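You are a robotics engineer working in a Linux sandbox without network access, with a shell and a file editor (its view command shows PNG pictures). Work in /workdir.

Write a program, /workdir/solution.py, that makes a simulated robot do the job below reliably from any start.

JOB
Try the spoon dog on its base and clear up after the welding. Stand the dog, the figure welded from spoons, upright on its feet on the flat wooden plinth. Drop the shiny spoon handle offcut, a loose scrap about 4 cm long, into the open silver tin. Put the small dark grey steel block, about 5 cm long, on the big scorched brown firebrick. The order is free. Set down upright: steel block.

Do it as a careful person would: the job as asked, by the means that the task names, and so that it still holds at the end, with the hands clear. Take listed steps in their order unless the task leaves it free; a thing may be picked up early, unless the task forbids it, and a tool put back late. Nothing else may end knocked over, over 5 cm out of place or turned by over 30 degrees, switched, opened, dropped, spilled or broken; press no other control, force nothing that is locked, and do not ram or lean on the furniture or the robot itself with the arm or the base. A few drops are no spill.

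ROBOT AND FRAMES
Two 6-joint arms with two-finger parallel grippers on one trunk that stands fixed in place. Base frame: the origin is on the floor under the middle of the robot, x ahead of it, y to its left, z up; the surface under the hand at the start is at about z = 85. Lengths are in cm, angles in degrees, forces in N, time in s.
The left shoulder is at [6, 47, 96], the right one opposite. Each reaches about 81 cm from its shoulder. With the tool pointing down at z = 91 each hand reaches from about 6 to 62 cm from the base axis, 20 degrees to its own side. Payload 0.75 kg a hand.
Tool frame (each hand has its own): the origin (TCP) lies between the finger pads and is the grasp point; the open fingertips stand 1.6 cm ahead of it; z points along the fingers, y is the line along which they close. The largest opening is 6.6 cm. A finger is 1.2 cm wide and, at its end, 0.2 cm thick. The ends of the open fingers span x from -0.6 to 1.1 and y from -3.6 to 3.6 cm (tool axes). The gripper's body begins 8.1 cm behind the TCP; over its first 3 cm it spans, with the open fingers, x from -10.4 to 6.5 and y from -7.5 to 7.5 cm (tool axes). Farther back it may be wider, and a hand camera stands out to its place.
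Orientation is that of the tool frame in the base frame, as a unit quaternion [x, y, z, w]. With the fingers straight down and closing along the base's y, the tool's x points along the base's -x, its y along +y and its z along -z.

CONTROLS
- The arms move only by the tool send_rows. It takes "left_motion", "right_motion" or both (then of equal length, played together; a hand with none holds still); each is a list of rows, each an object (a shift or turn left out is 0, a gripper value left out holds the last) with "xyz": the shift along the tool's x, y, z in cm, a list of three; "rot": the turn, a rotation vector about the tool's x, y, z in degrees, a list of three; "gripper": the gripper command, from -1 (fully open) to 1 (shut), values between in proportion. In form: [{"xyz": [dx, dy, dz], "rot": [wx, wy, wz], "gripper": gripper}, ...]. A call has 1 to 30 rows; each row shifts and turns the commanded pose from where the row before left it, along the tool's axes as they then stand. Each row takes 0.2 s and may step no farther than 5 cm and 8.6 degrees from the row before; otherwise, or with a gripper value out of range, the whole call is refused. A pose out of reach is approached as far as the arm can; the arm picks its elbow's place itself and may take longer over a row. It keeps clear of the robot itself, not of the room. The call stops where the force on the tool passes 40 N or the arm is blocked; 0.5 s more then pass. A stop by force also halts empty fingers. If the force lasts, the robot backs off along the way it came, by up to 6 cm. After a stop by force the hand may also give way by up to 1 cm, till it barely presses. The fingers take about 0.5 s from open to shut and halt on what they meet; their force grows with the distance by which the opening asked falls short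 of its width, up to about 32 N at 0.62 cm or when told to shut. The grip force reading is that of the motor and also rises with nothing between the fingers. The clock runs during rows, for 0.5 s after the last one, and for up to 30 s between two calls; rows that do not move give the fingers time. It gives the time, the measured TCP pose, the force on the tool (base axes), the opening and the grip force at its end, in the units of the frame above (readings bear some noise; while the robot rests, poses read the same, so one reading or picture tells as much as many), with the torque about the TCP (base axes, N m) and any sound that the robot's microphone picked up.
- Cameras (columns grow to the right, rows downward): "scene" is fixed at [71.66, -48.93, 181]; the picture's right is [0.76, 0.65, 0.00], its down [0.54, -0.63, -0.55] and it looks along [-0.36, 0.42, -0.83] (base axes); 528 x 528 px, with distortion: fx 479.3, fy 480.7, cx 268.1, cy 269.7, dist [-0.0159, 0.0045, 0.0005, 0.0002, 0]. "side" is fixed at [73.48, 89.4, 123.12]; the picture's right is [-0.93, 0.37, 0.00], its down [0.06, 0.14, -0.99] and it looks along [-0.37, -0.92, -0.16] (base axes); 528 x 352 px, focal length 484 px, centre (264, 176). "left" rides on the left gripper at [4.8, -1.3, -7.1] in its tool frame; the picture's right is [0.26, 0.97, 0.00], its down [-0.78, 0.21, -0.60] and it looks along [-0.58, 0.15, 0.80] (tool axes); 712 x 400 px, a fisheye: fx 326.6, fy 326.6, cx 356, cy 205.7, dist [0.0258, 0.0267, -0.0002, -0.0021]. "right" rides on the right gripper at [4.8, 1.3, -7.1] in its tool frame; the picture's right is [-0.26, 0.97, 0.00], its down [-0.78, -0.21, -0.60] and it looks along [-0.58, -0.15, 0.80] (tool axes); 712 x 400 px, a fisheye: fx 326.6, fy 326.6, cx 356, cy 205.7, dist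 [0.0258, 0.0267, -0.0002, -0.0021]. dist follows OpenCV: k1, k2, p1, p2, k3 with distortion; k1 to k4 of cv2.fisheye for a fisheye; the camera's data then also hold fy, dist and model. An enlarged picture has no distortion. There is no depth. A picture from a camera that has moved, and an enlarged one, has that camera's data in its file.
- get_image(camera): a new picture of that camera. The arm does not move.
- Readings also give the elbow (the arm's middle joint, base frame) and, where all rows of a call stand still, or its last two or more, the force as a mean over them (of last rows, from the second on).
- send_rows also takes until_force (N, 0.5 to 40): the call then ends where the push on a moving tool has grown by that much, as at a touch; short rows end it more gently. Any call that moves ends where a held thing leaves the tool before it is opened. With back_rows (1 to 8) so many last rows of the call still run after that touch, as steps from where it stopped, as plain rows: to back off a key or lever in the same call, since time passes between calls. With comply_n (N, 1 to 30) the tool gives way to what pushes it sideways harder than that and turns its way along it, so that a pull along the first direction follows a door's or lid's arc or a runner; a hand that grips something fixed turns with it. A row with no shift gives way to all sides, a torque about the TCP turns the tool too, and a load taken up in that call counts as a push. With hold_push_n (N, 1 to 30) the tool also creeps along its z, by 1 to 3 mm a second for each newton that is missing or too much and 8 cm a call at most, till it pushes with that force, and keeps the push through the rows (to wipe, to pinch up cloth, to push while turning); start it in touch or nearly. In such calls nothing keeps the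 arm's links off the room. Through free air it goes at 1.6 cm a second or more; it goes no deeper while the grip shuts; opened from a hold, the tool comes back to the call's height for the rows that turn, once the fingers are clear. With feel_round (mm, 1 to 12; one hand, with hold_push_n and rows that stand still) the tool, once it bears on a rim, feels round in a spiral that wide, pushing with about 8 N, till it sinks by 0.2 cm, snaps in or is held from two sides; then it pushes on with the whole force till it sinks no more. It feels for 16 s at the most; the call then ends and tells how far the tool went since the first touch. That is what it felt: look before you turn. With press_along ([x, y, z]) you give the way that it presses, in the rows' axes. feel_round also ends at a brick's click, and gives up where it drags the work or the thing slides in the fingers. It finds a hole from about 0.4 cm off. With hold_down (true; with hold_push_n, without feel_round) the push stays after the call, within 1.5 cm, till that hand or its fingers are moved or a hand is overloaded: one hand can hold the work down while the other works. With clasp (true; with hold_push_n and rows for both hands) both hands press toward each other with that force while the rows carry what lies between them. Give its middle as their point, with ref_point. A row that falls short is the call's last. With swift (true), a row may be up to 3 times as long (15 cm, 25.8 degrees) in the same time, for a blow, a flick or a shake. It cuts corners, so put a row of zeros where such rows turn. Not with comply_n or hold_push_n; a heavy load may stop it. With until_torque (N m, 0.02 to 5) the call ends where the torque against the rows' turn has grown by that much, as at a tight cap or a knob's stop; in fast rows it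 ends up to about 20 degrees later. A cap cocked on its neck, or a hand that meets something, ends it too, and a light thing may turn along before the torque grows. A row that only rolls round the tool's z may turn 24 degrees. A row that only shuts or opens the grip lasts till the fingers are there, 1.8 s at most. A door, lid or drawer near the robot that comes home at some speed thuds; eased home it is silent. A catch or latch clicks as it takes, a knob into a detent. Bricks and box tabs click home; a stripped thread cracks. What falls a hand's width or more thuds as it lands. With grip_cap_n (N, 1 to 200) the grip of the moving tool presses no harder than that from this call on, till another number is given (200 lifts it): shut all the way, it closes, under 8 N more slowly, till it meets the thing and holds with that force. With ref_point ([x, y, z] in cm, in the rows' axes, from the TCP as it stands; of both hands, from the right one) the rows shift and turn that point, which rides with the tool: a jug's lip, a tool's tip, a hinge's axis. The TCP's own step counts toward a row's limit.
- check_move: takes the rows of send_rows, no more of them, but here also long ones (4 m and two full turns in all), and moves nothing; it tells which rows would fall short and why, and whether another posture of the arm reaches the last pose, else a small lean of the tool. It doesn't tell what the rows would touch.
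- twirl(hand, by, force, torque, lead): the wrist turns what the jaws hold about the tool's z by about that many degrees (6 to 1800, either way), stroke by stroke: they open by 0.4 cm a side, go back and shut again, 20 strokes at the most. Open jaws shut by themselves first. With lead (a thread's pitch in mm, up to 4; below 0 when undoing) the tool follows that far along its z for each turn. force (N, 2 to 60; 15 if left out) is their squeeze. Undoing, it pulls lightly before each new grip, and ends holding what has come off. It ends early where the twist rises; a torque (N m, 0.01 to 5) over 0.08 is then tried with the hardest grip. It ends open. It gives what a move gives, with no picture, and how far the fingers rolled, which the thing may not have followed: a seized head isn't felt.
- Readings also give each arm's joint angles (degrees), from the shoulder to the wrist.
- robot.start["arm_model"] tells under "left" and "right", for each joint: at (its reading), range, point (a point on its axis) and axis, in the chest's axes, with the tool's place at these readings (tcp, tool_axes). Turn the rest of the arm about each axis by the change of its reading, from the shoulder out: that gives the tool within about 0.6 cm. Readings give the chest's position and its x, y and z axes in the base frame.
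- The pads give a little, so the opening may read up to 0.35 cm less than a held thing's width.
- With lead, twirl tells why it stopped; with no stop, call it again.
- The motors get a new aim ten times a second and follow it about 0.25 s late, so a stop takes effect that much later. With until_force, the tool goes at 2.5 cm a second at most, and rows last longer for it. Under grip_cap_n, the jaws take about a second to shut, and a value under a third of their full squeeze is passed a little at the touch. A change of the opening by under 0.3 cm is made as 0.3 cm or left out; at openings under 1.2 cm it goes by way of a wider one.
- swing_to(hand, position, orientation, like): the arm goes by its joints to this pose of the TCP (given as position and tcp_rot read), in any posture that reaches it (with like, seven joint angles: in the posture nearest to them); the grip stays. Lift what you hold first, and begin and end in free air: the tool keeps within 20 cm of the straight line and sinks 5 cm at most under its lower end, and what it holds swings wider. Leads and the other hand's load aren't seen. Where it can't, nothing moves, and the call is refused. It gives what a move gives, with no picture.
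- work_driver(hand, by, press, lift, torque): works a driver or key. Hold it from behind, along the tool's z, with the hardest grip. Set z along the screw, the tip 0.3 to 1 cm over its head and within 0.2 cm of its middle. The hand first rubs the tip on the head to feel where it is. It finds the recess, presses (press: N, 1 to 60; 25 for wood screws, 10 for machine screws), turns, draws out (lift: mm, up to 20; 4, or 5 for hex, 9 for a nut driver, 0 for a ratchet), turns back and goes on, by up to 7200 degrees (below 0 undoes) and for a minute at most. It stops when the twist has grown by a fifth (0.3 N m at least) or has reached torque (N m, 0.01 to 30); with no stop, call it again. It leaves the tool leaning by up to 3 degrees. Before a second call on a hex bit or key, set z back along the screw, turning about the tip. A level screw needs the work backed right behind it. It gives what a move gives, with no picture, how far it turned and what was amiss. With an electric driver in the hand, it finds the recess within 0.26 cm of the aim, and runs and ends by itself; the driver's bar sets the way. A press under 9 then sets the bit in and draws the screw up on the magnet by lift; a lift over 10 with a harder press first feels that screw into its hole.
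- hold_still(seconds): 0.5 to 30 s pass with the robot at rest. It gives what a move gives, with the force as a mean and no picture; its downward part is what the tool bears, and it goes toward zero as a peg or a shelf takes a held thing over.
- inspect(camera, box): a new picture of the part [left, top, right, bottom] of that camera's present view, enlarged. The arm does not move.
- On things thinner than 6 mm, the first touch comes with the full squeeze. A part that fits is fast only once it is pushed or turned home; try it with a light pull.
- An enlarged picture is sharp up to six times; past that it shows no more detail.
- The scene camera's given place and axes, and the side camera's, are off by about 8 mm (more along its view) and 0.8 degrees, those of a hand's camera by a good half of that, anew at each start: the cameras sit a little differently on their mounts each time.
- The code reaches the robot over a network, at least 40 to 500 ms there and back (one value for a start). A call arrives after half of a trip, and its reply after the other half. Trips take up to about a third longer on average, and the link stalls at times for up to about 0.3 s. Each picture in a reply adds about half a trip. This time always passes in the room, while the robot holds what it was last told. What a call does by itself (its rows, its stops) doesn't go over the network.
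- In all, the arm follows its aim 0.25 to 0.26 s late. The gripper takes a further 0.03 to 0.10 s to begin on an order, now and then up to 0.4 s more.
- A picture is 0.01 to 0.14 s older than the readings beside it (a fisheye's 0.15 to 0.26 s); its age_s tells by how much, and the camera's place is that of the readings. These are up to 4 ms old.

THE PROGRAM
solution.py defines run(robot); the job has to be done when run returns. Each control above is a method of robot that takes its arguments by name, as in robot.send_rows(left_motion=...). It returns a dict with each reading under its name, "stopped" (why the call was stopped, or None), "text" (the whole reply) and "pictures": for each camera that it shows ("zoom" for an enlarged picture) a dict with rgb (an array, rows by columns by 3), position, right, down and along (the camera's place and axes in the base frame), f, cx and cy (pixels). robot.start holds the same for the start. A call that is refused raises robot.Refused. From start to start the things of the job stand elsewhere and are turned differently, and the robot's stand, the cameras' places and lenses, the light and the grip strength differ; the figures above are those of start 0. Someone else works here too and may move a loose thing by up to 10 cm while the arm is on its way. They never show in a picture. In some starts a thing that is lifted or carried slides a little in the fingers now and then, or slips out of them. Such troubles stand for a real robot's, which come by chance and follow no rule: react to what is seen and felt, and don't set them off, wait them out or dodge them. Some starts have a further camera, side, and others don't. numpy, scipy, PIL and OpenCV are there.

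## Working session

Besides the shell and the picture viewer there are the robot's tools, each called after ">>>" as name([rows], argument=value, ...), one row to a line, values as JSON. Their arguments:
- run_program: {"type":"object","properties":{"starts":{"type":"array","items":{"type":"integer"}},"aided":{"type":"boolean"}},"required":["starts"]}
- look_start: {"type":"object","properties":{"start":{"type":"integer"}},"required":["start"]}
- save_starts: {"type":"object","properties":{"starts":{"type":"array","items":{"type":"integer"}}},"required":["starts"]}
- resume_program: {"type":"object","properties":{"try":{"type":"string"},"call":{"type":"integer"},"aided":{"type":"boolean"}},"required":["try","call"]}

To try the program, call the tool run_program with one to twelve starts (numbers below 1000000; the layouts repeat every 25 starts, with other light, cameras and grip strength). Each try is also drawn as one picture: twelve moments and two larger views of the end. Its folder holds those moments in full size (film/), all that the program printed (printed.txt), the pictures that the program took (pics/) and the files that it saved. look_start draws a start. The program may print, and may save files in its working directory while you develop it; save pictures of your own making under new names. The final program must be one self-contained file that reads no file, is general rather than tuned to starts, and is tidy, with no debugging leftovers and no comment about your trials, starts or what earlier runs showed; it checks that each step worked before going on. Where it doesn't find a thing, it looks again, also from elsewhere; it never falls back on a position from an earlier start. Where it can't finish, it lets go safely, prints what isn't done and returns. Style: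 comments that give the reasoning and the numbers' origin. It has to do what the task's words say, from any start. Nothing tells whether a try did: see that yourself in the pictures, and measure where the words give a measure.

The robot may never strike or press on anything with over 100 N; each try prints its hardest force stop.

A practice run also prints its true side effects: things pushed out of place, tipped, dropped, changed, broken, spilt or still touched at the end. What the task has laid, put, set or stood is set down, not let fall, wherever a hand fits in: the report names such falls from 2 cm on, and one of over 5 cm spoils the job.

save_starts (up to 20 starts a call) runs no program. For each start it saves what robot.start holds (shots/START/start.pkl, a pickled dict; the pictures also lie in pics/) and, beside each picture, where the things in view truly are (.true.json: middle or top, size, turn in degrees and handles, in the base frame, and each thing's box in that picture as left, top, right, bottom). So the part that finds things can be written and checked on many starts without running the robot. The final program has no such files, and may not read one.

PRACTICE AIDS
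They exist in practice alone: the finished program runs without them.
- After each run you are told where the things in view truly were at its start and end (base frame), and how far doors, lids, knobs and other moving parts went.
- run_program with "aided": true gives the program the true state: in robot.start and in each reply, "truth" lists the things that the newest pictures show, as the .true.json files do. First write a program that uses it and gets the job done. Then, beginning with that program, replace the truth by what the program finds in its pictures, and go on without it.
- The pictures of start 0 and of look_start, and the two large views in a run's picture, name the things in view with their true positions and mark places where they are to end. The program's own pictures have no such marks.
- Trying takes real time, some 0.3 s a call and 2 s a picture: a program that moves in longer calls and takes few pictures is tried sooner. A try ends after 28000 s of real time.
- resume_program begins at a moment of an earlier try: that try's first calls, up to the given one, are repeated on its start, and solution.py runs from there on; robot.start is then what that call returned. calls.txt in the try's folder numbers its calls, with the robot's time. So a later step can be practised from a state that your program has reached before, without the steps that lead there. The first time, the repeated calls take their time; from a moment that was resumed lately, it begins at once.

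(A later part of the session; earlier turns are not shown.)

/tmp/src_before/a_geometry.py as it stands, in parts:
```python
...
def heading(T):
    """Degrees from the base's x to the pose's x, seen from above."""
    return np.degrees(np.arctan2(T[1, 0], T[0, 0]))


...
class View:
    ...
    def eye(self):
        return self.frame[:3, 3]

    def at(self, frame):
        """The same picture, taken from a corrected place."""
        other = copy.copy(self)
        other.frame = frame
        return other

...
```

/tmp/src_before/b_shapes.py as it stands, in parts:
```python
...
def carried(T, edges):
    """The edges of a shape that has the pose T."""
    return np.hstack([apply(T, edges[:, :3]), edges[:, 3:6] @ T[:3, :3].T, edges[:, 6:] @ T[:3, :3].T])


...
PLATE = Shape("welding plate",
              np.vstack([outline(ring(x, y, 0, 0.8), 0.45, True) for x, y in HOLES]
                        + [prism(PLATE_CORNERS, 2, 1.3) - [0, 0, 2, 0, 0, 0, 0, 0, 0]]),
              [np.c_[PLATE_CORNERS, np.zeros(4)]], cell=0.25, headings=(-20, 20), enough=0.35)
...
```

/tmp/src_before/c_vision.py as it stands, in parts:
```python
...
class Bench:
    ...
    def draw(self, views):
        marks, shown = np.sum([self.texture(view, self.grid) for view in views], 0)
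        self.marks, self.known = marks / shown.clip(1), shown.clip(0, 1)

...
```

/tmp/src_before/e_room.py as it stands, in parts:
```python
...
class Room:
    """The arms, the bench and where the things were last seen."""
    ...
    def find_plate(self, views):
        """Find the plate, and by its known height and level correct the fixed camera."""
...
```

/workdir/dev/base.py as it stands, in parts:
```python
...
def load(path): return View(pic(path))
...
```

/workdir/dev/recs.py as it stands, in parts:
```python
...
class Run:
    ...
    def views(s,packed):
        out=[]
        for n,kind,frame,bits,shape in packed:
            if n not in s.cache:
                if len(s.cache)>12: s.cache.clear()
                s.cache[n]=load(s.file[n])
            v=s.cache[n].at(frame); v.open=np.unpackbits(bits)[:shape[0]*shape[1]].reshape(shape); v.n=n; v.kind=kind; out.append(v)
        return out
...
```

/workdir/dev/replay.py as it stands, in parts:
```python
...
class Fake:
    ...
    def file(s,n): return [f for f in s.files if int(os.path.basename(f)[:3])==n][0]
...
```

```bash
cd /workdir && cat src/c_vision.py
```

```text
# -------------------------------------------------------------------- vision


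def faces(view, edges):
    """Which edges belong to a face that is turned toward the camera."""
    return ((view.eye - edges[:, :3]) * edges[:, 6:]).sum(1) >= 0


def fit_edges(scene, guess, spread, reach, finest=0.06):
    """Adjust the numbers x until the model edges lie on edges in the pictures.

    scene(x) gives pairs of a view and edges. The edge strength is sampled across each
    model edge, up to reach cm away, and a narrowing window picks what counts, so that
    glints and shadows pull little. spread says how far x may be from the guess.
    """
    guess, spread = np.asarray(guess, float), np.asarray(spread, float)
    x = guess.copy()
    for span in np.geomspace(reach, max(4 * finest, reach / 4), 3):
        across = np.linspace(-span, span, 41 if span < 0.6 else 61)
        nudged = [scene(x + 1e-3 * e) for e in np.eye(len(x))]
        slopes, strengths = [], []
        for k, (view, edges) in enumerate(scene(x)):
            uv = view.project(edges[:, :3])
            along = unit(view.project(edges[:, :3] + 0.01 * edges[:, 3:6]) - uv)
            normal = along[:, ::-1] * [-1, 1]
            per_cm = view.focal[0] / np.linalg.norm(edges[:, :3] - view.eye, axis=1)
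            slopes.append(np.stack([((n[k][0].project(n[k][1][:, :3]) - uv) * normal).sum(1) / per_cm / 1e-3
                                    for n in nudged], 1))
            spots = uv[:, None] + normal[:, None] * (across * per_cm[:, None])[..., None]
            step = sum(view.sample(view.tone, spots + (a * along + normal)[:, None])
                       - view.sample(view.tone, spots + (a * along - normal)[:, None]) for a in (-2, 0, 2))
            step = np.linalg.norm(step, axis=-1) / 3
            # A step of 0.12 (12 %) stands clear of grain and mottle; more adds little.
            strength = step ** 2 / (step ** 2 + 0.12 ** 2) * np.sqrt(step + 0.05)
            strengths.append(strength * view.shows(spots) * faces(view, edges)[:, None])
        J, strength, change = np.vstack(slopes), np.vstack(strengths), np.zeros(len(x))
        for width in np.geomspace(span / 2, max(finest, span / 8), 12):
            window = np.exp(-0.5 * ((across - (J @ change)[:, None]) / width) ** 2)
            pull = window * strength
            support = pull.sum(1) / window.sum(1).clip(1e-6)
            aim = (pull * across).sum(1) / pull.sum(1).clip(1e-9)
            weight = support / (support + 0.03) / (2 * width) ** 2
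            change = np.linalg.solve(J.T @ (J * weight[:, None]) + np.diag(spread ** -2.0),
                                     J.T @ (weight * aim) + (guess - x) / spread ** 2)
        x = x + change
    return x


def edge_field(tone, faint=0.12):
    """Edge strength (0 to 1) as a complex number at twice the angle of the edge's normal."""
    slope = cv2.Sobel(tone, cv2.CV_32F, 1, 0, scale=0.25) + 1j * cv2.Sobel(tone, cv2.CV_32F, 0, 1, scale=0.25)
    square = (slope * slope).sum(2)
    return (square / (np.abs(square) + faint ** 2)).astype(np.complex64)


def quality(name, tone):
    """How dark, how warm or how busy with edges a picture is at each pixel."""
    if name == "dark":
        return -tone[..., 0]
    if name == "warm":
        return np.ascontiguousarray(tone[..., 1])
    return cv2.GaussianBlur(np.abs(edge_field(tone, 0.25)), (0, 0), 1.5)


def search(shape, views, floor, spots, count):
    """The likeliest poses of a shape that stands at height floor, on one of the spots.

    The pictures are redrawn as seen from straight above at each height at which the
    shape has level edges; there every place and heading can be scored by shifting.
    The spots are points 1 cm apart.
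    """
    cell, low = shape.cell, spots[:, :2].min(0) - 0.5
    pad = int((shape.radius + 3) / cell)
    size = ((spots[:, :2].max(0) + 0.5 - low) / cell).astype(int) + 1
    xs, ys = (low[k] + cell * np.arange(-pad, size[k] + pad) for k in (0, 1))
    grid = np.stack(np.broadcast_arrays(xs, ys[:, None], floor), -1)

    near = cKDTree(spots[:, :2]).query(grid[..., :2], p=np.inf, distance_upper_bound=0.6)[0] < 1

    def from_above(z, measure):
        total, weight = 0, np.zeros(grid.shape[:2], np.float32)
        for view in views:
            uv = view.project(grid + z * Z)
            shown = cv2.erode(view.shows(uv).astype(np.uint8), np.ones((3, 3))) > 0
            if shown.any():
                values = measure(view.sample(view.tone, uv))
                if not np.iscomplexobj(values):  # each camera has its own brightness and cast
                    values = values - np.median(values[shown & near] if (shown & near).any() else values[shown])
                total, weight = total + values * shown, weight + shown
        return total / np.maximum(weight, 1)

    def gathered(fields, points):
        total = np.zeros(size[::-1], np.float32)
        for field, (i, j) in zip(fields, np.round(points[:, :2] / cell).astype(int) + pad):
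            total += field[j:j + size[1], i:i + size[0]]
        return total / len(points)

    # One map for each height and each of eight directions tells how well an edge would fit there.
    edges = shape.edges[np.abs(shape.edges[:, 5]) < 0.65]  # those within 40 degrees of level
    levels = np.round(edges[:, 2] / (2.5 * cell))
    responses = {}
    for level in set(levels):
        field = from_above(edges[levels == level, 2].mean(), edge_field)
        responses[level] = [cv2.GaussianBlur(-(field * np.exp(-1j * k * np.pi / 4)).real.astype(np.float32),
                                             (0, 0), 0.8) for k in range(8)]
    if shape.cue:
        name, contrast, lowest, _ = shape.cue
        # A solid covers its own footprint at every height; beside it, one height shows past it.
        cover = np.tanh(np.minimum(*(from_above(z, lambda tone: quality(name, tone))
                                     for z in (lowest, shape.height))) / contrast)
        inner, outer = (border(shape.footprint, 0, k * cell, 6 * cell) for k in (-3, 4))

    best, best_turn = np.full(size[::-1], -1.0), np.zeros(size[::-1])
    sight = views[-1].eye - spots.mean(0)
    for angle in np.arange(*shape.headings, np.degrees(2 * cell / shape.radius)):
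        T = pose(axes=turn(Z, angle))
        E = carried(T, edges)
        shown = E[:, 6:] @ sight >= 0
        ways = np.round(np.arctan2(E[:, 4], E[:, 3]) * 8 / np.pi).astype(int) % 8
        score = gathered([responses[level][k] for level, k in zip(levels[shown], ways[shown])], E[shown])
        if shape.cue:
            score += 0.7 * (gathered([cover] * len(inner), apply(T, inner))
                            - gathered([cover] * len(outer), apply(T, outer)))
        if shape.small:  # a long edge matches as well one length farther along, either way
            along = np.round(2 * shape.radius / cell * T[1::-1, 0]).astype(int)
            score -= np.minimum(np.roll(score, along, (0, 1)), np.roll(score, -along, (0, 1))).clip(0)
        best_turn[score > best] = angle
        best = np.maximum(best, score)
    best[~near[pad:-pad, pad:-pad]] = -2
    found = []
    for _ in range(count):
        j, i = np.unravel_index(best.argmax(), best.shape)
        found.append(pose((low[0] + i * cell, low[1] + j * cell, floor), turn(Z, best_turn[j, i])))
        # The next has to lie elsewhere. The brick's long sides match again only 2 cm (6 cells) along.
        cv2.circle(best, (int(i), int(j)), 4 if shape is BRICK else 8, -2.0, -1)
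    return found


def score(shape, views, T):
    """How well the pictures show the shape at the pose T: about 0 for not at all, 1 at best."""
    edges, total, seen = carried(T, shape.edges), 0.0, 0.0
    for view in views:
        uv = view.project(edges[:, :3])
        shown = view.shows(uv) & faces(view, edges)
        if shown.sum() < 5:
            continue
        # The picture is judged at about the coarseness of the shape's own grid.
        per_cell = shape.cell * view.focal[0] / np.linalg.norm(T[:3, 3] - view.eye)
        shrink = 2 ** min(0, np.round(3 * np.log2(1.5 / per_cell)) / 3)
        if shrink not in view.shrunk:
            tone = cv2.resize(view.tone, None, fx=shrink, fy=shrink, interpolation=cv2.INTER_AREA)
            view.shrunk[shrink] = tone, edge_field(tone)[..., None].view(np.float32)
        tone, field = view.shrunk[shrink]

        def agreement(E):
            at = view.project(E[..., :3])
            along = unit(view.project(E[..., :3] + 0.01 * E[..., 3:6]) - at) @ [1, 1j]
            return -(view.sample(field, (at + 0.5) * shrink - 0.5) @ [1, 1j] * along.conj() ** 2).real

        value = agreement(edges)[shown].mean()
        if shape.cue:  # compare a rim just inside the outline with one just outside
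            name, contrast, lowest, weight = shape.cue
            corners = shape.parts[0][shape.parts[0][:, 2] >= lowest]
            hull = cv2.convexHull(view.project(apply(T, corners)).astype(np.float32))[:, 0]
            rims = [border(hull, 0, k * per_cell, 2 * per_cell)[:, :2] for k in (-2, 5)]
            rims = [rim[view.shows(rim)] for rim in rims]
            if all(len(rim) for rim in rims):
                on, off = (view.sample(quality(name, tone), (rim + 0.5) * shrink - 0.5) for rim in rims)
                value = (value + weight * np.tanh(2 * (on[:, None] - off) / contrast).mean()) / (1 + weight)
        if shape.small:  # an edge that runs on past the ends, by more than stains do (0.3), counts against it
            runs = np.array([carried(T, run) for run in shape.beyond])
            ends = (agreement(runs) * view.shows(view.project(runs[..., :3]))).mean(1).reshape(2, -1).max(1)
            value -= 0.5 * (ends - 0.3).clip(0).mean()
        share = shown.sum() / faces(view, edges).sum()
        total, seen = total + value * share, seen + share
    return total / max(seen, 0.7)  # what is mostly hidden cannot score in full


def settle(shape, views, T, spread=(1, 1, 0.03, 1e-3, 1e-3, 0.2), reach=None):
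    """The pose near T that fits the pictures best; by default the thing stays level."""
    x = fit_edges(lambda x: [(view, carried(twisted(T, x), shape.edges)) for view in views],
                  np.zeros(6), spread, reach or 3 * shape.cell)
    return twisted(T, x)


def locate_by(shape, T, view, mount, tool, doubt):
    """The tool's true pose and its covariance, from a shape that stands at T; or None."""
    edges, root = carried(T, shape.edges), np.linalg.cholesky(doubt)

    def camera(x):
        return view.at(twisted(tool, root @ x) @ mount)

    def merit(x):  # x counts in standard deviations; of two like fits the nearer one wins
        return score(shape, [camera(x)], T) - 0.003 * x @ x

    def fitted(x, reach):
        return fit_edges(lambda x: [(camera(x), edges)], x, np.ones(6), reach)

    guesses = sorted(np.random.default_rng(0).normal(size=(400, 6)), key=merit)[-8:] + [np.zeros(6)]
    x = fitted(max((fitted(guess, 1.0) for guess in guesses), key=merit), 0.5)
    if score(shape, [camera(x)], T) < 0.7 * shape.enough:
        return None
    return twisted(tool, root @ x), np.diag([0.15] * 3 + [0.02] * 3) ** 2  # as well as T itself is known


class Bench:
    """The welding plate and the bench round it, as a map of their stains and scratches.

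    The fixed camera draws the map. Matching a hand picture with it tells where that
    hand really is, which the motors' readings do only to a centimetre and some degrees.
    """

    CELL = 0.1

    def __init__(self, plate):
        self.plate = plate
        self.corners = apply(plate, PLATE.parts[0])
        self.rear = self.corners[:, 0].min() - 0.5  # the bench ends just behind the plate
        self.low = np.array([self.rear, plate[1, 3] - 55])
        xs, ys = (self.low[k] + np.arange(0, extent, self.CELL) for k, extent in enumerate((62, 110)))
        self.grid = np.stack(np.broadcast_arrays(xs, ys[:, None], 0.0), -1)
        self.grid[..., 2] = self.height(self.grid)
        self.marks = self.known = None

    def height(self, points):
        return np.where(depth_in(self.corners, points) > 0, PLATE_TOP, BENCH)

    def hooks(self, spots, rest):
        """Poses of a hooked rest all round those holes that lie among the spots."""
        holes = apply(self.plate, np.c_[HOLES, np.zeros(len(HOLES))])
        out = pose(1.2 * np.sign(rest.frame[2, 0]) * X)  # from the hole to the middle of what shows
        return [pose(hole, turn(Z, angle)) @ out for hole in holes for angle in range(0, 360, 15)
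                if (np.linalg.norm(spots - hole, axis=1) < 1.5).any()]

    def texture(self, view, grid):
        """Marks between 1 and 6 mm in size as seen from above, and where they are seen."""
        uv = view.project(grid)
        shown = view.shows(uv).astype(np.float32)
        grey = view.sample(view.tone, uv)[..., 0] * shown
        fine, coarse = (cv2.GaussianBlur(grey, (0, 0), s) / cv2.GaussianBlur(shown, (0, 0), s).clip(1e-3)
                        for s in (0.8, 6))
        return np.tanh((fine - coarse) / 0.12) * shown, shown

    def draw(self, views):
        marks, shown = np.sum([self.texture(view, self.grid) for view in views], 0)
        self.marks, self.known = marks / shown.clip(1), shown.clip(0, 1)

    def matches(self, view, half, reach):
        """Points of the map, the pixels at which the view shows them, and how alike they look."""
        h, r = int(half / self.CELL), int(reach / self.CELL)
        foot = ((view.eye[:2] - self.low) / self.CELL).astype(int)
        span = int(min(1.6 * (view.eye[2] - PLATE_TOP) + 8, 45) / self.CELL)  # beyond, the view is too flat
        window = tuple(slice(max(0, c - span), max(1, c + span)) for c in foot[::-1])
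        grid, marks, known = self.grid[window], self.marks[window], self.known[window]
        seen, shown = (np.pad(a, r) for a in self.texture(view, grid))
        seen += np.random.default_rng(0).normal(0, 0.01, seen.shape).astype(np.float32)  # no flat patch may match
        found = []
        for i in range(h, marks.shape[0] - h, h):
            for j in range(h, marks.shape[1] - h, h):
                patch = np.s_[i - h:i + h + 1, j - h:j + h + 1]
                area = np.s_[i - h:i + h + 2 * r + 1, j - h:j + h + 2 * r + 1]
                if known[patch].mean() < 0.75 or shown[area].mean() < 0.5:
                    continue
                m = cv2.matchTemplate(seen[area], marks[patch], cv2.TM_CCOEFF_NORMED)
                _, top, _, (u, v) = cv2.minMaxLoc(m)
                if top > 0.35 and 0 < u < 2 * r and 0 < v < 2 * r:  # a parabola puts the peak between cells
                    shift = [at - r + (b - a) / (4 * top - 2 * a - 2 * b + 1e-9)
                             for at, a, b in ((u, m[v, u - 1], m[v, u + 1]), (v, m[v - 1, u], m[v + 1, u]))]
                    found.append(np.r_[grid[i, j], grid[i, j] + np.r_[shift, 0] * self.CELL, top])
        found = np.array(found).reshape(-1, 7)
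        return found[:, :3], view.project(found[:, 3:6]), found[:, 6]

    def locate(self, view, mount, tool, doubt):
        """The tool's true pose and its covariance, from a guess with covariance doubt; or None."""
        def camera(x):
            return view.at(twisted(tool, x) @ mount)

        x, prior, dice = np.zeros(6), np.linalg.inv(doubt), np.random.default_rng(0)
        # From coarse to fine; at first as wide as four times the doubt, at the bench 25 cm away.
        wide = np.clip(4 * np.sqrt(doubt[0, 0] + doubt[1, 1] + 25 ** 2 * np.trace(doubt[3:, 3:])), 2, 7)
        for half, reach, slack in ((2.0, wide, 0.4), (1.6, 1.5, 0.2), (1.3, 0.6, 0.1)):
            points, pixels, alike = self.matches(camera(x), half, reach)
            if len(points) < 8:
                return None
            per_cm = view.focal[0] / np.linalg.norm(points - camera(x).eye, axis=1, keepdims=True)

            def misses(x):
                miss = (camera(x).project(points) - pixels) / per_cm
                return miss, np.stack([((camera(x + 1e-4 * e).project(points) - pixels) / per_cm - miss) / 1e-4
                                       for e in np.eye(6)], -1)

            if reach == wide:  # many matches are wrong at first: try threes, keep the one most agree with
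                miss, J = misses(x)
                trials = []
                for _ in range(500):
                    three = dice.choice(len(points), 3, replace=False, p=alike ** 3 / (alike ** 3).sum())
                    A = J[three].reshape(6, 6) / 0.25
                    trials.append(np.linalg.solve(A.T @ A + prior, -A.T @ miss[three].ravel() / 0.25))
                x = max(trials, key=lambda d: alike @ np.exp(-((miss + J @ d) ** 2).sum(1) / (2 * slack ** 2))
                        - 0.1 * d @ prior @ d)
            for _ in range(8):
                miss, J = misses(x)
                weight = (alike / (1 + (miss ** 2).sum(1) / slack ** 2) / slack) ** 2
                H = np.einsum("n,nai,naj->ij", weight, J, J) + prior
                x = x - np.linalg.solve(H, np.einsum("n,nai,na->i", weight, J, miss) + prior @ x)
        agreeing = (np.linalg.norm(miss, axis=1) < 1.5 * slack).sum()  # by chance, few come within 1.5 mm
        self.debug = agreeing, len(points)
        return (twisted(tool, x), np.linalg.inv(H)) if agreeing >= max(12, 0.4 * len(points)) else None
```

```bash
cd /workdir && cat src/f_plans.py; cat dev/recs.py dev/base.py dev/log.py build.sh
```

```text
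# --------------------------------------------------------------------- plans
# Costs only rank the choices. One unit is about as bad as a hand leaning 40 degrees, a place
# 3 cm off the middle, a joint at the end of its range, or a metre of free way.

# grip: the tool's pose in the thing's frame. leaning: the thing's pose on its place when it is let go.
Hold = namedtuple("Hold", "grip opening cost leaning", defaults=[np.eye(4)])
Leg = namedtuple("Leg", "arm hold target last")  # one carry, to a tool pose; last unless it is a relay


def holds(point, depth, opening, azimuths, tilts, rolls=(0,), cost=0.0):
    """Ways to pinch a thing at a point, depth cm behind the fingertips. Straight down is best."""
    found = []
    for azimuth, tilt, roll in product(azimuths, tilts, rolls):
        axes = turn(Z, azimuth) @ turn(X, roll) @ pointing(0, tilt)
        grip = pose(point - axes @ (0.4, 0, 1.62 - depth), axes)
        tips = apply(grip, np.vstack(finger_parts(opening)))[:, 2].min()
        awry = abs(np.sin(np.radians(2 * azimuth)))
        found.append(Hold(shifted(grip, max(0, 0.1 - tips) * Z), opening,  # the tips stay 1 mm off the ground
                          cost + abs(tilt) / 40 + (roll / 15) ** 2 + awry))
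    return found


def flat_holds(point, slope, depth, opening, cost=0.0):
    """Ways to pinch a strip that runs along x by its faces, with the fingers lying level."""
    found = []
    for side, askew, roll in product((-90, 90), range(-45, 46, 5), (-90, 90)):
        axes = turn(Y, slope) @ pointing(side + askew, 90) @ turn(Z, roll)
        found.append(Hold(pose(point - axes @ (0.4, 0, 1.62 - depth), axes), opening, cost + (askew / 40) ** 2))
    return found


# The pads reach 1.2 cm back from the fingertips. The dog's back is a strip 8 by 2 mm:
# pinched by its edges it could creep round, so it is taken by its faces, where it slopes by
# 7 degrees. That is 2.2 cm ahead of the centre of gravity, so that one finger can prop it up.
# A hand that has to come much askew clears the tail only if it pinches 0.6 cm farther back.
DOG_PINCH = np.array([0.2, 0, 9.71])
DOG_HOLDS = flat_holds(DOG_PINCH, 7, 0.85, 3.6) + flat_holds(DOG_PINCH - (0.6, 0, -0.07), 7, 0.7, 3.6, cost=2.5)
HOLDS = {rest.look: DOG_HOLDS for rest in DOG.rests}
# The offcut may lie close to the brick: the jaws open little, and may come a bit askew.
HOLDS[OFFCUT] = [hold for point, cost in (((-0.2, 0, 0.85), 0), ((0.5, 0, 0.75), 0.4)) for hold in holds(
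    point, 0.55, 2.2, (0, 180, -12, 12, 168, 192), range(-30, 31, 15), (0, -9, 9, -15, 15), cost)]
HOLDS[BLOCK] = (holds((0, 0, 1.5), 0.8, 5.0, (0, 180), range(-45, 46, 15))
                + holds((0, 0, 1.5), 0.8, FULL_GAP, (90, 270), range(-45, 46, 15), cost=1.5)
                + [hold for x in (-1.4, 0, 1.4) for hold in holds(  # where it stands close to something
                    (x, 0, 1.9), 0.5, 3.2, (0, 180), range(-30, 31, 15), (0, -12, 12), 1.5 + abs(x) / 2)])
# An offcut that has fallen may lie far out or any way up, so more ways to it are needed.
# Hooked, it is only 3 mm over the plate, so there the fingertips go down till they touch.
for rest in OFFCUT.rests:
    if rest.hooked:
        more = [hold._replace(grip=shifted(hold.grip, -0.1 * Z))
                for hold in holds((0, 0, 0), 0, 2.2, (0, 180, -12, 12, 168, 192), range(-30, 31, 10))]
    else:
        more = holds(apply(rest.frame, (-0.2, 0, 0.85)), 0.8, 2.4, (0, 180, -25, 25, 155, 205),
                     range(-45, 46, 15), range(-30, 31, 15), cost=3)
    HOLDS[rest.look] = HOLDS.get(rest.look, []) + [hold._replace(grip=inverse(rest.frame) @ hold.grip) for hold in more]
# A block on its side is taken by its ends, with the hand leaning one way, and the hand leans
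# the other way to stand it up. That makes 70 degrees; it topples the last 20 (40 would do).
ON_EDGE = pose(Y, turn(X, -20)) @ pose(-Y)
HOLDS[BLOCK.rests[1].look] = [Hold(inverse(BLOCK.rests[1].frame) @ hold.grip, FULL_GAP, hold.cost, ON_EDGE)
                              for hold in holds((0, 0, 1.1), 0.6, FULL_GAP, (90, 270), range(-50, 51, 5))]
BASES = {DOG: PLINTH, BLOCK: BRICK, OFFCUT: TIN}


def backed(T, distance):
    """The tool pose T drawn back. Once its fingers are free, a level hand also rises."""
    U = T @ pose(-distance * Z)
    U[..., 2, 3] += 0.7 * max(0, distance - 3) * (1 - np.abs(T[..., 2, 2]))
    return U


def stands_on(corners, shape, T, margin):
    """Whether a shape at the pose (or poses) T stands inside these corners."""
    feet = shape.soles @ np.swapaxes(T[..., :3, :3], -1, -2) + T[..., None, :3, 3]
    return depth_in(corners, feet).min(-1) > margin


def spread_out(frame, xs, ys):
    """Level poses on a grid in a frame, at headings 15 degrees apart, and their (x, y, heading)."""
    numbers = np.array(list(product(xs, ys, range(0, 360, 15))), float)
    return np.array([frame @ pose((x, y, 0), turn(Z, angle)) for x, y, angle in numbers]), numbers


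def strain(arm, T):
    """A cost for working at the tool poses T: none with 12 degrees left in each joint.

    With the elbow nearly straight, friction reads as a large force and sets off false stops.
    """
    slack = np.minimum.reduce([arm.slack(U) for U in (T, backed(T, 3), pose(LIFT * Z) @ T)])
    straight = (1 - (arm.posture(T)[..., 2] - 32) / 25).clip(0)
    return np.where(slack > 0, (1 - slack / 12).clip(0) + straight, np.inf)


def wraps(arm, A, B):
    """Whether the short way between two tool poses would roll the forearm past its stop."""
    return np.abs(arm.posture(A) - arm.posture(B))[..., 3] > 180


class Planner:
    """Chooses the arm, the hold and the place for a thing, from where all things are now."""

    def __init__(self, room, shape, failed=(), holder=None):
        """failed: legs that went wrong. holder: the arm and the hold in which the thing is, if it is."""
        self.room, self.shape, self.failed, self.holder = room, shape, failed, holder
        self.obstacles = room.obstacles(but=shape)
        self.places, self.costs = self.final_places()
        self.body, self.known = cKDTree(shape.body), {}

    def final_places(self):
        """Poses on the base, within 3 cm of its middle and 0.9 cm inside its edge, and their costs."""
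        base = BASES[self.shape]
        if base is TIN:
            return None, None
        top = self.room.at[base] @ pose(np.r_[base.footprint.mean(0), base.height])
        places, numbers = spread_out(top, np.arange(-3, 3.1, 1.5), np.arange(-3, 3.1, 1.5))
        off = np.hypot(*numbers[:, :2].T)
        costs = off / 3 + (base is PLINTH) * 1.5 * np.abs(np.sin(np.radians(numbers[:, 2])))  # the dog lengthwise
        good = stands_on(self.room.parts([base])[0], self.shape, places, 0.9) & (off < 3.1)
        return places[good], costs[good]

    def drops(self, arm):
        """Tool poses over the tin. Rolled over, the hand has its camera on top and sees in."""
        mouth = self.room.at[TIN][:3, 3] + TIN_HEIGHT * Z
        bearing = np.degrees(np.arctan2(*(mouth - arm.foot)[1::-1]))
        poses, costs = [], []
        for swing, tilt, roll, short in product((0, -15, 15, -30, 30), range(0, 91, 10),
                                                (0, -145, 145, -160, 160), (0, 1, 2)):
            axes = pointing(bearing + swing, tilt) @ turn(Z, roll)
            # The flatter the fingers lie, the higher they must be to keep 2.5 cm off the rim.
            spot = mouth + (2.5 + 3 * (tilt / 90) ** 2) * Z - short * turn(Z, bearing) @ X
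            poses.append(pose(spot - axes @ (0.4, 0, 1.1), axes))
            costs.append(abs(swing) / 30 + abs(tilt - 40) / 60 + 2 * (roll == 0) + short ** 2)
        return np.array(poses), np.array(costs)

    def crowding(self, arm, hold, T):
        """A cost for how close the hand, on its way to and from T, comes to anything."""
        body = apply(T @ inverse(hold.grip), self.shape.body)
        way = [backed(T, d) for d in (0, 1.5, 3)] + [reachable(arm, backed(T, d)) for d in (5, 7)]
        points = (body, *self.obstacles)
        own, dog, tin, low = np.min([self.room.clearance(arm, U, hold.opening, points) for U in way], 0)
        if self.holder and hold is self.holder[1]:
            own = 1
        # The hand is placed to within 0.25 cm. What tips over easily needs more room than that.
        if min(own, dog - 0.7, tin - 0.7, low) < 0.25:
            return np.inf
        shortfalls = np.array([0.9 - own, 0.9 - low, 2 - low, 2.5 - tin, 2.5 - dog, 4.5 - dog]).clip(0)
        return shortfalls @ (2, 2, 0.5, 1, 1.5, 0.5)

    def free(self, place):
        """Whether the thing is 3 cm off dog and tin here and 1.5 off the rest, but for what it stands on."""
        return all(np.isinf(self.body.query(apply(inverse(place), points[points[:, 2] > place[2, 3] + 0.2]),
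                                            distance_upper_bound=margin)[0]).all()
                   for points, margin in zip(self.obstacles, (3, 3, 1.5)))

    def endings(self, arm, hold):
        """The best three (cost, tool pose) at which this hold finishes the thing's journey."""
        key = arm.side, (None if self.places is None else id(hold))  # over the tin, one hold is like another
            dropped = self.places is None
            targets, costs = self.drops(arm) if dropped else (self.places @ hold.leaning @ hold.grip, self.costs)
            turning = np.abs(arm.posture(targets) - arm.posture(self.room.at[self.shape] @ hold.grip))[:, 5]
            costs = costs + strain(arm, targets) + turning / 300
            found = [(np.inf, None)] * 3
            for k in np.argsort(costs)[:40]:  # crowding is slow to reckon, so only for those that may win
                if costs[k] < found[-1][0] - 0.3 and (dropped or self.free(targets[k] @ inverse(hold.grip))):
                    found = cheapest(found + [(costs[k] + self.crowding(arm, hold, targets[k]), targets[k])])[:3]
            self.known[key] = [ending for ending in found if ending[1] is not None]

    def stopovers(self, rest):
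        """Places on the plate, or on its own base, where the thing could wait for another hold."""
        room, look = self.room, rest.look
        places = spread_out(room.bench.plate, np.arange(-14, 14, 1.5), np.arange(-27, 28, 1.5))[0]
        middles = places[:, :3, 3] + places[:, :3, :3] @ look.soles.mean(0)
        places[:, 2, 3] = room.ground(middles, self.shape)
        good = (places[:, 2, 3] == PLATE_TOP) & stands_on(room.bench.corners, look, places, 1.0)
        for slab in (PLINTH, BRICK):
            if slab in room.at:
                corners = room.parts([slab])[0]
                good &= depth_in(corners, middles) < -2
                good |= (slab is BASES[self.shape]) & stands_on(corners, look, places, 1.0)
        return places[good] @ rest.frame

    def carrying(self, leg, place):
        """A cost for the way of a leg that begins with the thing at this place."""
        end = shifted(leg.target, LIFT * Z) if self.places is not None or not leg.last else leg.target
        return self.room.route(leg.arm, place @ leg.hold.grip, end, 2.0, self.shape, leg.hold.grip)[0] / 100

    def takes(self, place, ways):
        """The (cost, arm, hold) by which the thing can be taken at a place, the best first."""
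        takes = []
        for arm, hold in ways:
            cost = hold.cost + strain(arm, place @ hold.grip)
            cost += sum(leg.arm is arm and apart(leg.hold.grip, hold.grip)[1] < 8 for leg in self.failed)
            if np.isfinite(cost):
                takes.append((cost + self.crowding(arm, hold, place @ hold.grip), arm, hold))
        return cheapest(take for take in takes if np.isfinite(take[0]))

    def finishes(self, place, takes):
        """The (cost, leg) that bring the thing from a place to the end of its journey, the best first."""
        return cheapest((take + cost, Leg(arm, hold, T, True))
                        for take, arm, hold in takes for cost, T in self.endings(arm, hold)
                        if not wraps(arm, place @ hold.grip, T))

    def plan(self):
        """The cost and the legs of the journey: one if a single hold can do it, else two."""
        here = self.room.at[self.shape]
        ways = product(self.room.arms, HOLDS[self.shape.rest(here).look])
        takes = [(0, *self.holder)] if self.holder else self.takes(here, ways)
        best, tried = (np.inf, None), []
        for cost, leg in self.finishes(here, takes):  # finding a way is slow, so only legs that differ are tried
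            ends = here @ leg.hold.grip, leg.target
            if len(tried) < 8 and cost < best[0] - 1 and not any(
                    arm is leg.arm and max(apart(*pair)[1] for pair in zip(ends, others)) < 25
                    for arm, others in tried):
                tried.append((leg.arm, ends))
                best = cheapest([best, (cost + self.carrying(leg, here), [leg])])[0]
        return self.relay(here, takes[:24]) if takes and not best[1] else best

    def relay(self, here, takes):
        """The cost and the legs of a journey by the stopover that suits two holds best."""
        rest = self.shape.rest(here, flat=True) if self.shape is OFFCUT else self.shape.rests[0]
        places = self.stopovers(rest)
        gives = cheapest((hold.cost + cost, arm, hold, T) for arm, hold in product(self.room.arms, HOLDS[rest.look])
                         for cost, T in self.endings(arm, hold)[:1])[:40]
        if not gives:
            return np.inf, None

        def awkwardness(cost, arm, hold, other_end):
            T = places @ hold.grip
            return cost + strain(arm, T) + np.where(wraps(arm, other_end, T), np.inf, 0)

        brought = np.array([awkwardness(cost, arm, hold, here @ hold.grip) for cost, arm, hold in takes])
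        fetched = np.array([awkwardness(*give) for give in gives])
        far = np.linalg.norm(places[:, :3] - here[:3], axis=1) @ [0.3, 0, 0, 0.03]  # a little for turn and shift
        costs = brought.min(0) + fetched.min(0) + far
        journeys = [(np.inf, None, None)] * 6
        for k in np.argsort(costs)[:400]:
            if costs[k] < journeys[-1][0] - 0.5 and self.free(places[k]):
                firsts = [(brought[i, k], Leg(*takes[i][1:], places[k] @ takes[i][2].grip, False))
                          for i in np.argsort(brought[:, k])[:3]]
                cost, first = cheapest((cost + self.crowding(*leg[:3]), leg) for cost, leg in firsts)[0]
                ways = [gives[i][1:3] for i in np.argsort(fetched[:, k])[:3] if np.isfinite(cost)]
                for more, second in self.finishes(places[k], self.takes(places[k], ways))[:1]:
                    journeys = cheapest(journeys + [(cost + more + far[k], places[k], [first, second])])[:6]
        totals = [(3 + cost + self.carrying(legs[0], here) + self.carrying(legs[1], place), legs)
                  for cost, place, legs in journeys if legs]  # 3 for the risk in handling a thing twice
        return cheapest([(np.inf, None)] + totals)[0]

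    def leg(self):
        """The next carry."""
        self.debug, legs = self.plan()
        if not legs:
            raise Trouble(f"no hand can take the {self.shape.name} to the {BASES[self.shape].name}")
        return legs[0]
from base import *
SH={s.name:s for s in (DOG,BLOCK,OFFCUT,PLINTH,BRICK,TIN)}
OFFS={DOG:180,BLOCK:90,OFFCUT:180,PLINTH:0,BRICK:90,TIN:0}
class Run:
    def __init__(s,d):
        s.d=d if d.startswith('/') else '/workdir/runs/'+d
        s.rec=pickle.load(open(s.d+'/rec.pkl','rb'))
        calls=[int(l.split()[0]) for l in open(s.d+'/calls.txt') if l.split()[-1] in('get_image','inspect')]
        files=sorted(f[:-4] for f in glob.glob(s.d+'/pics/*.png') if not os.path.basename(f).startswith('000'))
        files.sort(key=lambda f:int(os.path.basename(f).split('_')[0]))
        s.file=dict(zip(calls,files)); s.cache={}
        p=[r for r in s.rec if r[0]=='plate'][-1]; s.plate,s.W=p[1],p[2]
    def views(s,packed):
        out=[]
        for n,kind,frame,bits,shape in packed:
            if n not in s.cache:
                if len(s.cache)>12: s.cache.clear()
                s.cache[n]=load(s.file[n])
            v=s.cache[n].at(frame); v.open=np.unpackbits(bits)[:shape[0]*shape[1]].reshape(shape); v.n=n; v.kind=kind; out.append(v)
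        return out
    def room(s,at):
        r=Room.__new__(Room); r.upset=None; r.bench=s.__dict__.setdefault('bench',Bench(s.plate)); r.at={SH[k]:T for k,T in at.items()}; return r
    def true(s,shape,t):
        c=apply(s.W,t['centre']); h={DOG:9.2,BLOCK:1.2,OFFCUT:.5,PLINTH:1.25,BRICK:1.45,TIN:5.75}[shape]
        return pose(c-h*Z,turn(Z,t['yaw']+OFFS[shape]+heading(s.W)))
import sys,json,pickle,glob,time,os
sys.path.insert(0,'/workdir/dev')
for f in sorted(glob.glob('/workdir/src/*.py')): exec(compile(open(f).read(),f,'exec'))
from sheet import sheet
from truths import truth,start
np.set_printoptions(precision=2,suppress=True,linewidth=170)
def pic(path):
    d=json.load(open(path+'.json')); d['rgb']=cv2.imread(path+'.png')[...,::-1].copy(); return d
def load(path): return View(pic(path))
def draw(v,E,col=(0,255,0),im=None,k=1):
    if im is None: im=cv2.resize(v.rgb[...,::-1],None,fx=k,fy=k,interpolation=cv2.INTER_CUBIC)
    for u,w in (v.project(E[:,:3])+0.5)*k-0.5:
        if abs(u)<5000 and abs(w)<5000: cv2.circle(im,(int(round(u*8)),int(round(w*8))),6,col,-1,cv2.LINE_AA,3)
    return im
def rd(r,h): return pose(r[h+'_position'],Rotation.from_quat(r[h+'_tcp_rot']).as_matrix())


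# ---- dev logging
import pickle, time, traceback, sys
np.set_printoptions(precision=2,suppress=True,linewidth=200)
_run=run
NAMES={DOG:('spoon dog',180),BLOCK:('steel block',90),OFFCUT:('spoon handle offcut',180),PLINTH:('wooden plinth',0),BRICK:('scorched firebrick',90),TIN:('quench tin',0)}
class Spy:
    def __init__(s,robot): s.r=robot; s.start=robot.start; s.Refused=robot.Refused; s.n=0; s.truth={t['name']:t for t in robot.start.get('truth',[])}; s.t=0
    def __getattr__(s,name):
        def call(**k):
            r=getattr(s.r,name)(**k); s.n+=1; s.t=r.get('t',s.t)
            for t in r.get('truth') or []: s.truth[t['name']]=t
            for p in (r.get('pictures') or {}).values(): p['n']=s.n
            if r.get('stopped') or 'out of reach' in r['text']: L('   STOP',[l[:150] for l in r['text'].split('\n') if 'reach' in l], r.get('stopped'))
            snd=[l for l in r['text'].split('\n') if 'sound' in l.lower() or 'heard' in l.lower() or 'thud' in l.lower()]
            if snd: L('   SOUND',snd,[k for k in r if 'sound' in k])
            return r
        return call
def L(*a): print(f'[{SPY.n}]',*a,file=OUT,flush=True)
def wrap(cls,name,after):
    f=getattr(cls,name)
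    def g(*a,**k):
        r=f(*a,**k); after(r,*a,**k); return r
    setattr(cls,name,g)
def run(robot):
    global SPY,OUT
    SPY=Spy(robot); OUT=open('out.txt','w'); rec=[]; W=[np.eye(4)]
    def tr(shape):
        t=SPY.truth.get(NAMES[shape][0])
        return '' if not t else f"| true {apply(W[0],t['centre'])} yaw {(t['yaw']+NAMES[shape][1]+heading(W[0])+180)%360-180:.0f} tilt {t['tilt']}"
    def vi(r,v,p): v.n=p.get('n',0); v.kind='zoom' if not p.get('model') else 'hand'
    wrap(View,'__init__',vi)
    def pack(views): return [(v.n,v.kind,v.frame,np.packbits(v.open),v.open.shape) for v in views]
    def plate(r,room,views):
        L('plate',[round(m[0],2) for m in room.debug[:2]])
        if r and 'welding plate' in SPY.truth:
            W[0]=room.bench.plate@inverse(pose(np.array(SPY.truth['welding plate']['centre'])+Z))
        rec.append(('plate',room.bench and room.bench.plate,W[0]))
    wrap(Room,'find_plate',plate)
    def seek(r,room,shape,views,near=None,*a,**k):
        m=room.debug; m=[(x[0],room.at[shape]) for x in m if np.allclose(facing(shape,x[1],room.at[shape]),room.at[shape]) or np.allclose(x[1],room.at[shape])]+m if r else m; T=m[0][1] if m else np.eye(4)
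        other=max([s for s,U in m if np.linalg.norm((U-T)[:3,3])>1.5],default=0)
        moved=near is None or np.linalg.norm((T-near)[:3,3])>0.6
        if moved or not r or shape in FOCUS: L('  seek',shape.name,bool(r),round(m[0][0],2) if m else None,'2nd',round(other,2),T[:3,3],round(heading(T)),f'lean {lean(T):.0f}' if lean(T)>3 else '',tr(shape))
        rec.append(('seek',shape.name,pack(views),near,k.get('floors'),{s.name:T for s,T in room.at.items()},SPY.truth.get(NAMES[shape][0]),bool(r),m[:1]))
    FOCUS=[]
    wrap(Room,'seek',seek)
    def look(r,arm,bench):
        g,f=arm.debug; e=twist_between(g,f[0]) if f else None
        (not f or np.abs(e[:3]).max()>.25) and L(' look',arm.side,tuple(map(int,getattr(bench,'debug',(0,0)))),*((e[:3],np.degrees(e[3:]).round(1)) if f else ('NO FIX',)))
    wrap(Arm,'look',look)
    wrap(Arm,'place',lambda r,arm,v,loc:isinstance(loc,partial) and L(' by dog',twist_between(arm.debug[0],arm.debug[1][0])[:3] if arm.debug[1] else 'NO DOG FIX'))
    wrap(Arm,'move',lambda r,arm,T,*a,**k:L(' move',r,'left',(inverse(arm.tool)@T)[:3,3],round(apart(arm.tool,T)[1],1)))
    wrap(Arm,'press',lambda r,arm,T,f:L(' press left',twist_between(arm.tool,T)[:3],'behind',(arm.read-arm.bearing)[:3,3],'gap',arm.gap,arm.reply[arm.side+'_force']))
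    wrap(Arm,'relax',lambda r,arm:L(' relax',arm.tool[:3,3],arm.reply[arm.side+'_force']))
    wrap(Arm,'open_to',lambda r,arm,g:L(' open',arm.tool[:3,3]))
    wrap(Arm,'shut',lambda r,arm:L(' shut gap',arm.gap,arm.squeeze))
    wrap(Room,'travel',lambda r,room,arm,B,*a,**k:L('travel',arm.side,r,B[:3,3].round(),room.debug,'left',round(apart(arm.tool,B)[0],1),'gap',arm.gap))
    def inf(r,job,arm,shape,views):
        sc,before=job.debug; T=job.room.at[shape]; d=twist_between(np.eye(4),inverse(before)@T)
        L('  in fingers',round(sc,2),*((T[:3,3],'pitch',round(pitch(T),1),'roll',round(np.degrees(np.arcsin(T[2,1])),1),'chg',d[:3],np.degrees(d[3:]).round(1)) if r else ('NONE',)),tr(shape))
        rec.append(('fingers',shape.name,pack(views),arm.tool,before,T,SPY.truth.get(NAMES[shape][0])))
    wrap(Job,'in_fingers',inf)
    def leg(r,pl):
        R=r.hold.grip[:3,:3]; FOCUS[:]=[pl.shape]
        L('PLAN',pl.shape.name,r.arm.side,f'dir{np.degrees(np.arctan2(R[1,2],R[0,2])):.0f} cam{"head" if R[0,0]>0 else "tail"} dip{-np.degrees(np.arcsin(R[2,2])):.0f}' if abs(R[2,1])>.8 else f'az{np.degrees(np.arctan2(-R[0,1],R[1,1])):.0f} roll{np.degrees(np.arcsin(R[2,1])):.0f} tilt{np.degrees(np.arctan2(-R[2,0],-R[2,2])):.0f}',f'cost {pl.debug:.1f}','last' if r.last else 'RELAY',r.target[:3,3])
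    wrap(Planner,'leg',leg)
    wrap(Job,'order',lambda r,job:L('ORDER',[s.name for s in r]))
    wrap(Trouble,'__init__',lambda r,t,*a:L('TROUBLE',t))
    try: _run(SPY)
    except Exception: L(traceback.format_exc()); raise
    finally: pickle.dump(rec,open('rec.pkl','wb')); L('end t',SPY.t); OUT.close()
#!/bin/bash
cd /workdir
if [ $# -eq 0 ]; then cat src/*.py | grep -v 'self\.debug = \|self\.reply = ' | sed 's/self\.debug, legs = self\.plan()/_, legs = self.plan()/' > solution.py
else cat src/*.py $@ > solution.py; fi
python3 -c "import ast;ast.parse(open('/workdir/solution.py').read())"
```

```bash
cd /workdir && cp -r src /tmp/src_043 && head -30 runs/043_start239/out.txt; grep -n "PLATE\b\|HOLES\|PLATE_CORNERS" src/b_shapes.py; sed -n 1,75p src/b_shapes.py; grep -h "plate" runs/*/out.txt | grep "^\[[0-9]*\] plate" | sort | uniq -c | sort -k4 | head -30
```

```text
[8] plate [np.float64(0.5), np.float64(0.49)]
[8]   seek tin True 0.62 2nd 0.48 [76.09 21.36 85.  ] 1  | true [75.92 20.41 90.7 ] yaw -128 tilt 0
[8]   seek spoon dog True 0.5 2nd 0.23 [51.22 15.77 87.  ] 29  | true [50.57 15.79 96.2 ] yaw 26 tilt 0
[8]   seek plinth True 0.93 2nd 0.61 [39.93 -9.92 87.  ] 167  | true [39.8  -8.89 88.2 ] yaw 164 tilt 0
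[8]   seek firebrick True 0.7 2nd 0.43 [49.83 33.93 87.  ] 0  | true [49.46 34.83 88.5 ] yaw -2 tilt 0
[9] travel right True [ 26.  -5. 113.] [48, 50] left 0.4 gap 6.6
[10]  look right (141, 284) [ 0.77  2.43 -1.23] [ 1.9 -0.7 -2.4]
[11] travel right True [ 24. -47. 114.] [50, 52] left 0.5 gap 6.6
[12] travel left True [ 29.  29. 113.] [21] left 0.3 gap 6.6
[13]  look left (121, 210) [2.66 0.45 0.79] [3.3 0.3 0.4]
[13]   seek steel block True 0.47 2nd 0.22 [33.35 12.75 87.  ] 139  | true [33.21 14.03 88.2 ] yaw -43 tilt 0
[13]   seek offcut False 0.42 2nd 0.4 [38.13 36.59 87.  ] -116  | true [38.05 37.89 87.5 ] yaw 66 tilt 6
[13] ORDER ['spoon dog', 'steel block', 'offcut']
[13] PLAN spoon dog left dir-50 camhead dip4 cost 7.4 last [38.96 -8.06 99.39]
[14]  open [ 31.76  29.24 113.68]
[16] travel left True [ 43.  18. 100.] [51, 51, 61, 63] left 0.4 gap 3.61
[17]  look left (121, 210) NO FIX
[18]   seek spoon dog True 0.45 2nd 0.18 [51.09 15.64 86.99] 29  | true [50.57 15.79 96.2 ] yaw 26 tilt 0
[18]  by dog [-0.93  3.16 -1.8 ]
[18]   seek spoon dog True 0.53 2nd 0.12 [51.08 15.63 86.99] 29  | true [50.57 15.79 96.2 ] yaw 26 tilt 0
[19]  move True left [ 0.17 -0.   -0.2 ] 0.3
[20]  look left (121, 210) NO FIX
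[21]   seek spoon dog True 0.38 2nd 0.21 [51.13 15.66 87.  ] 29  | true [50.57 15.79 96.2 ] yaw 26 tilt 0
[21]  by dog [0.12 0.36 0.31]
[21]   seek spoon dog True 0.46 2nd 0.15 [51.13 15.66 86.99] 29  | true [50.57 15.79 96.2 ] yaw 26 tilt 0
[22]  move True left [-0.07 -0.01  0.07] 0.1
[23]  look left (121, 210) NO FIX
[24]   seek spoon dog True 0.25 2nd 0.2 [51.1  15.58 86.99] 29  | true [50.57 15.79 96.2 ] yaw 26 tilt 0
[24]  by dog [0.05 0.19 0.05]
[24]   seek spoon dog True 0.48 2nd 0.17 [51.09 15.57 86.99] 29  | true [50.57 15.79 96.2 ] yaw 26 tilt 0
210:PLATE_CORNERS = rectangle(30.9, 57.4)
211:HOLES = [(x, y) for x in (-13.95, 13.8) for y in (-23.33, -8.0, 6.5, 20.6)]
212:PLATE = Shape("welding plate",
213:              np.vstack([outline(ring(x, y, 0, 0.8), 0.45, True) for x, y in HOLES]
214:                        + [prism(PLATE_CORNERS, 2, 1.3) - [0, 0, 2, 0, 0, 0, 0, 0, 0]]),
215:              [np.c_[PLATE_CORNERS, np.zeros(4)]], cell=0.25, headings=(-20, 20), enough=0.35)


# -------------------------------------------------------------------- shapes
# Shapes and sizes were measured in enlarged pictures; where a thing stands is always
# looked up anew. A shape's frame has its origin under its middle, x along its length.
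# An edge is a row of nine numbers: a point, its direction, and a face's normal (the
# edge shows where that face does; zero for an edge that shows from everywhere).

BENCH, PLATE_TOP = 85.0, 87.0  # the welding plate is 2 cm thick


def outline(corners, step, closed=False, facing=(0, 0, 0)):
    """Edges about step apart along a chain of points."""
    P = np.asarray(corners, float)
    P = np.vstack([P, P[:1]]) if closed else P
    run = np.r_[0, np.cumsum(np.linalg.norm(np.diff(P, axis=0), axis=1))]
    count = max(1, int(round(run[-1] / step)))
    at = (np.arange(count) + 0.5) * run[-1] / count
    i = np.searchsorted(run, at) - 1
    along = unit(P[i + 1] - P[i])
    return np.hstack([P[i] + along * (at - run[i])[:, None], along, np.tile(facing, (count, 1))])


def oval(heel, tip, across, egg=0.0):
    """The rim of a spoon's bowl, which narrows toward the tip; with egg = 0 an ellipse."""
    heel, tip, a = np.array(heel), np.array(tip), np.linspace(0, 2 * np.pi, 72, endpoint=False)
    width = np.sin(a) * (1 - egg * np.cos(a))
    return (heel + tip) / 2 + np.outer(np.cos(a), tip - heel) / 2 + np.outer(width, across)


def ring(x, y, z, radius):
    return oval((x - radius, y, z), (x + radius, y, z), (0, radius, 0))


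def strip(nodes, step):
    """Both edges of a flat handle given by nodes (x, y, z, half width along y)."""
    nodes = np.array(nodes, float)
    return np.vstack([outline(nodes[:, :3] + side * nodes[:, 3:] * Y, step) for side in (-1, 1)])


def mirrored(edges):
    return np.vstack([edges, edges * np.tile([1, -1, 1], edges.shape[1] // 3)])


def rectangle(length, width):
    return np.array([(-1, -1), (1, -1), (1, 1), (-1, 1)]) * [length / 2, width / 2]


def prism(corners, height, step):
    """The edges of a slab with these corners (anticlockwise)."""
    foot = np.c_[corners, np.zeros(len(corners))]
    edges = []
    for a, b in zip(foot, np.roll(foot, -1, 0)):
        out = unit(np.cross(b - a, Z))
        edges += [outline([a + height * Z, b + height * Z], step), outline([a, b], step, facing=out)]
        edges += [outline([c, c + height * Z], 2 * step, facing=out) for c in (a, b)]
    return np.vstack(edges)


def depth_in(corners, points):
    """How far inside the corners' convex hull the points lie, seen from above."""
    hull = cv2.convexHull(np.asarray(corners)[:, :2].astype(np.float32))[:, 0]
    inward = unit(np.roll(hull, -1, 0) - hull)[:, ::-1] * [-1, 1]
    return (np.asarray(points)[..., :2] @ inward.T - (hull * inward).sum(1)).min(-1)


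def filled(corners, z, step):
    """Points all over a convex polygon."""
    P = np.asarray(corners, float)[:, :2]
    grid = np.stack(np.meshgrid(*[np.arange(a + step / 2, b, step) for a, b in zip(P.min(0), P.max(0))]), -1)
    inner = grid.reshape(-1, 2)[depth_in(P, grid.reshape(-1, 2)) > 0]
    return np.c_[inner, np.full(len(inner), z)]


def border(corners, z, margin, step):
      1 [8] plate [np.float64(0.5), np.float64(0.49)]
      4 [7] plate [np.float64(0.59), np.float64(0.39)]
      2 [7] plate [np.float64(0.6), np.float64(0.44)]
      7 [8] plate [np.float64(0.61), np.float64(0.34)]
      1 [6] plate [np.float64(0.64), np.float64(0.39)]
      2 [9] plate [np.float64(0.64), np.float64(0.4)]
      2 [7] plate [np.float64(0.64), np.float64(0.45)]
      1 [8] plate [np.float64(0.64), np.float64(0.52)]
      1 [7] plate [np.float64(0.64), np.float64(0.62)]
      1 [7] plate [np.float64(0.64), np.float64(0.64)]
      2 [9] plate [np.float64(0.65), np.float64(0.34)]
      1 [9] plate [np.float64(0.65), np.float64(0.35)]
      1 [8] plate [np.float64(0.65), np.float64(0.37)]
      1 [7] plate [np.float64(0.65), np.float64(0.39)]
      1 [7] plate [np.float64(0.65), np.float64(0.41)]
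      1 [8] plate [np.float64(0.65), np.float64(0.46)]
      1 [7] plate [np.float64(0.66), np.float64(0.37)]
      2 [7] plate [np.float64(0.66), np.float64(0.38)]
      1 [7] plate [np.float64(0.66), np.float64(0.44)]
      1 [7] plate [np.float64(0.67), np.float64(0.36)]
      1 [8] plate [np.float64(0.67), np.float64(0.4)]
      1 [7] plate [np.float64(0.67), np.float64(0.66)]
      1 [7] plate [np.float64(0.68), np.float64(0.68)]
      1 [8] plate [np.float64(0.69), np.float64(0.3)]
      1 [8] plate [np.float64(0.69), np.float64(0.36)]
      1 [8] plate [np.float64(0.69), np.float64(0.39)]
      1 [9] plate [np.float64(0.69), np.float64(0.39)]
      1 [8] plate [np.float64(0.69), np.float64(0.44)]
      1 [9] plate [np.float64(0.69), np.float64(0.47)]
      2 [8] plate [np.float64(0.69), np.float64(0.52)]
```

```bash
cd /workdir && cat > dev/q50.py <<'EOF'
# offline find_plate on logged runs
from recs import *
def tiles_of(name):
    R=Run(name); first=[r for r in R.rec if r[0]=='seek'][0]
    vs=R.views(first[2]); out=[]
    for v in vs:
        raw=R.cache[v.n] if v.n in R.cache else load(R.file[v.n]); w=raw.at(raw.frame); w.open=v.open; out.append(w)
    return R,out
def bare():
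    r=Room.__new__(Room); r.correction=np.eye(4); r.at={}; r.upset=None; return r
if __name__=='__main__':
    R,vs=tiles_of(sys.argv[1]); r=bare(); t=time.time(); r.find_plate(vs); print(time.time()-t)
    for s,ch,pl in r.debug: print(round(s,2),pl[:3,3],round(heading(pl),2),'cam shift',(ch@vs[0].frame-vs[0].frame)[:3,3],'rot',np.degrees(Rotation.from_matrix(ch[:3,:3]).as_rotvec()))
    s,ch,pl=r.debug[0]
    ims=[draw(v.at(ch@v.frame),carried(pl,PLATE.edges),im=np.ascontiguousarray((v.rgb[...,::-1]*(0.5+0.5*v.open[...,None])).astype(np.uint8))) for v in vs]
    ims+=[ims[0]*0]*(-len(ims)%3)
    cv2.imwrite('view/a.png',np.vstack([np.hstack(ims[i:i+3]) for i in range(0,len(ims),3)]))
    print(ims[0].shape,len(vs))
EOF
python3 dev/q50.py 043_start239
```

```text
1.203425407409668
0.5 [45.68 12.84 87.  ] -1.77 cam shift [ 3.46  2.8  -3.7 ] rot [-2.19  2.71  0.  ]
0.49 [46.59 12.26 87.  ] -0.94 cam shift [ 1.73  2.13 -2.92] rot [-1.65  1.34 -0.  ]
0.35 [45.54  9.87 87.  ] -0.33 cam shift [-1.04  0.38  1.94] rot [-0.29 -0.79 -0.  ]
0.33 [46.78 16.45 87.  ] -0.16 cam shift [-0.2  -0.1  -1.15] rot [ 0.08 -0.15 -0.  ]
(528, 528, 3) 6
```

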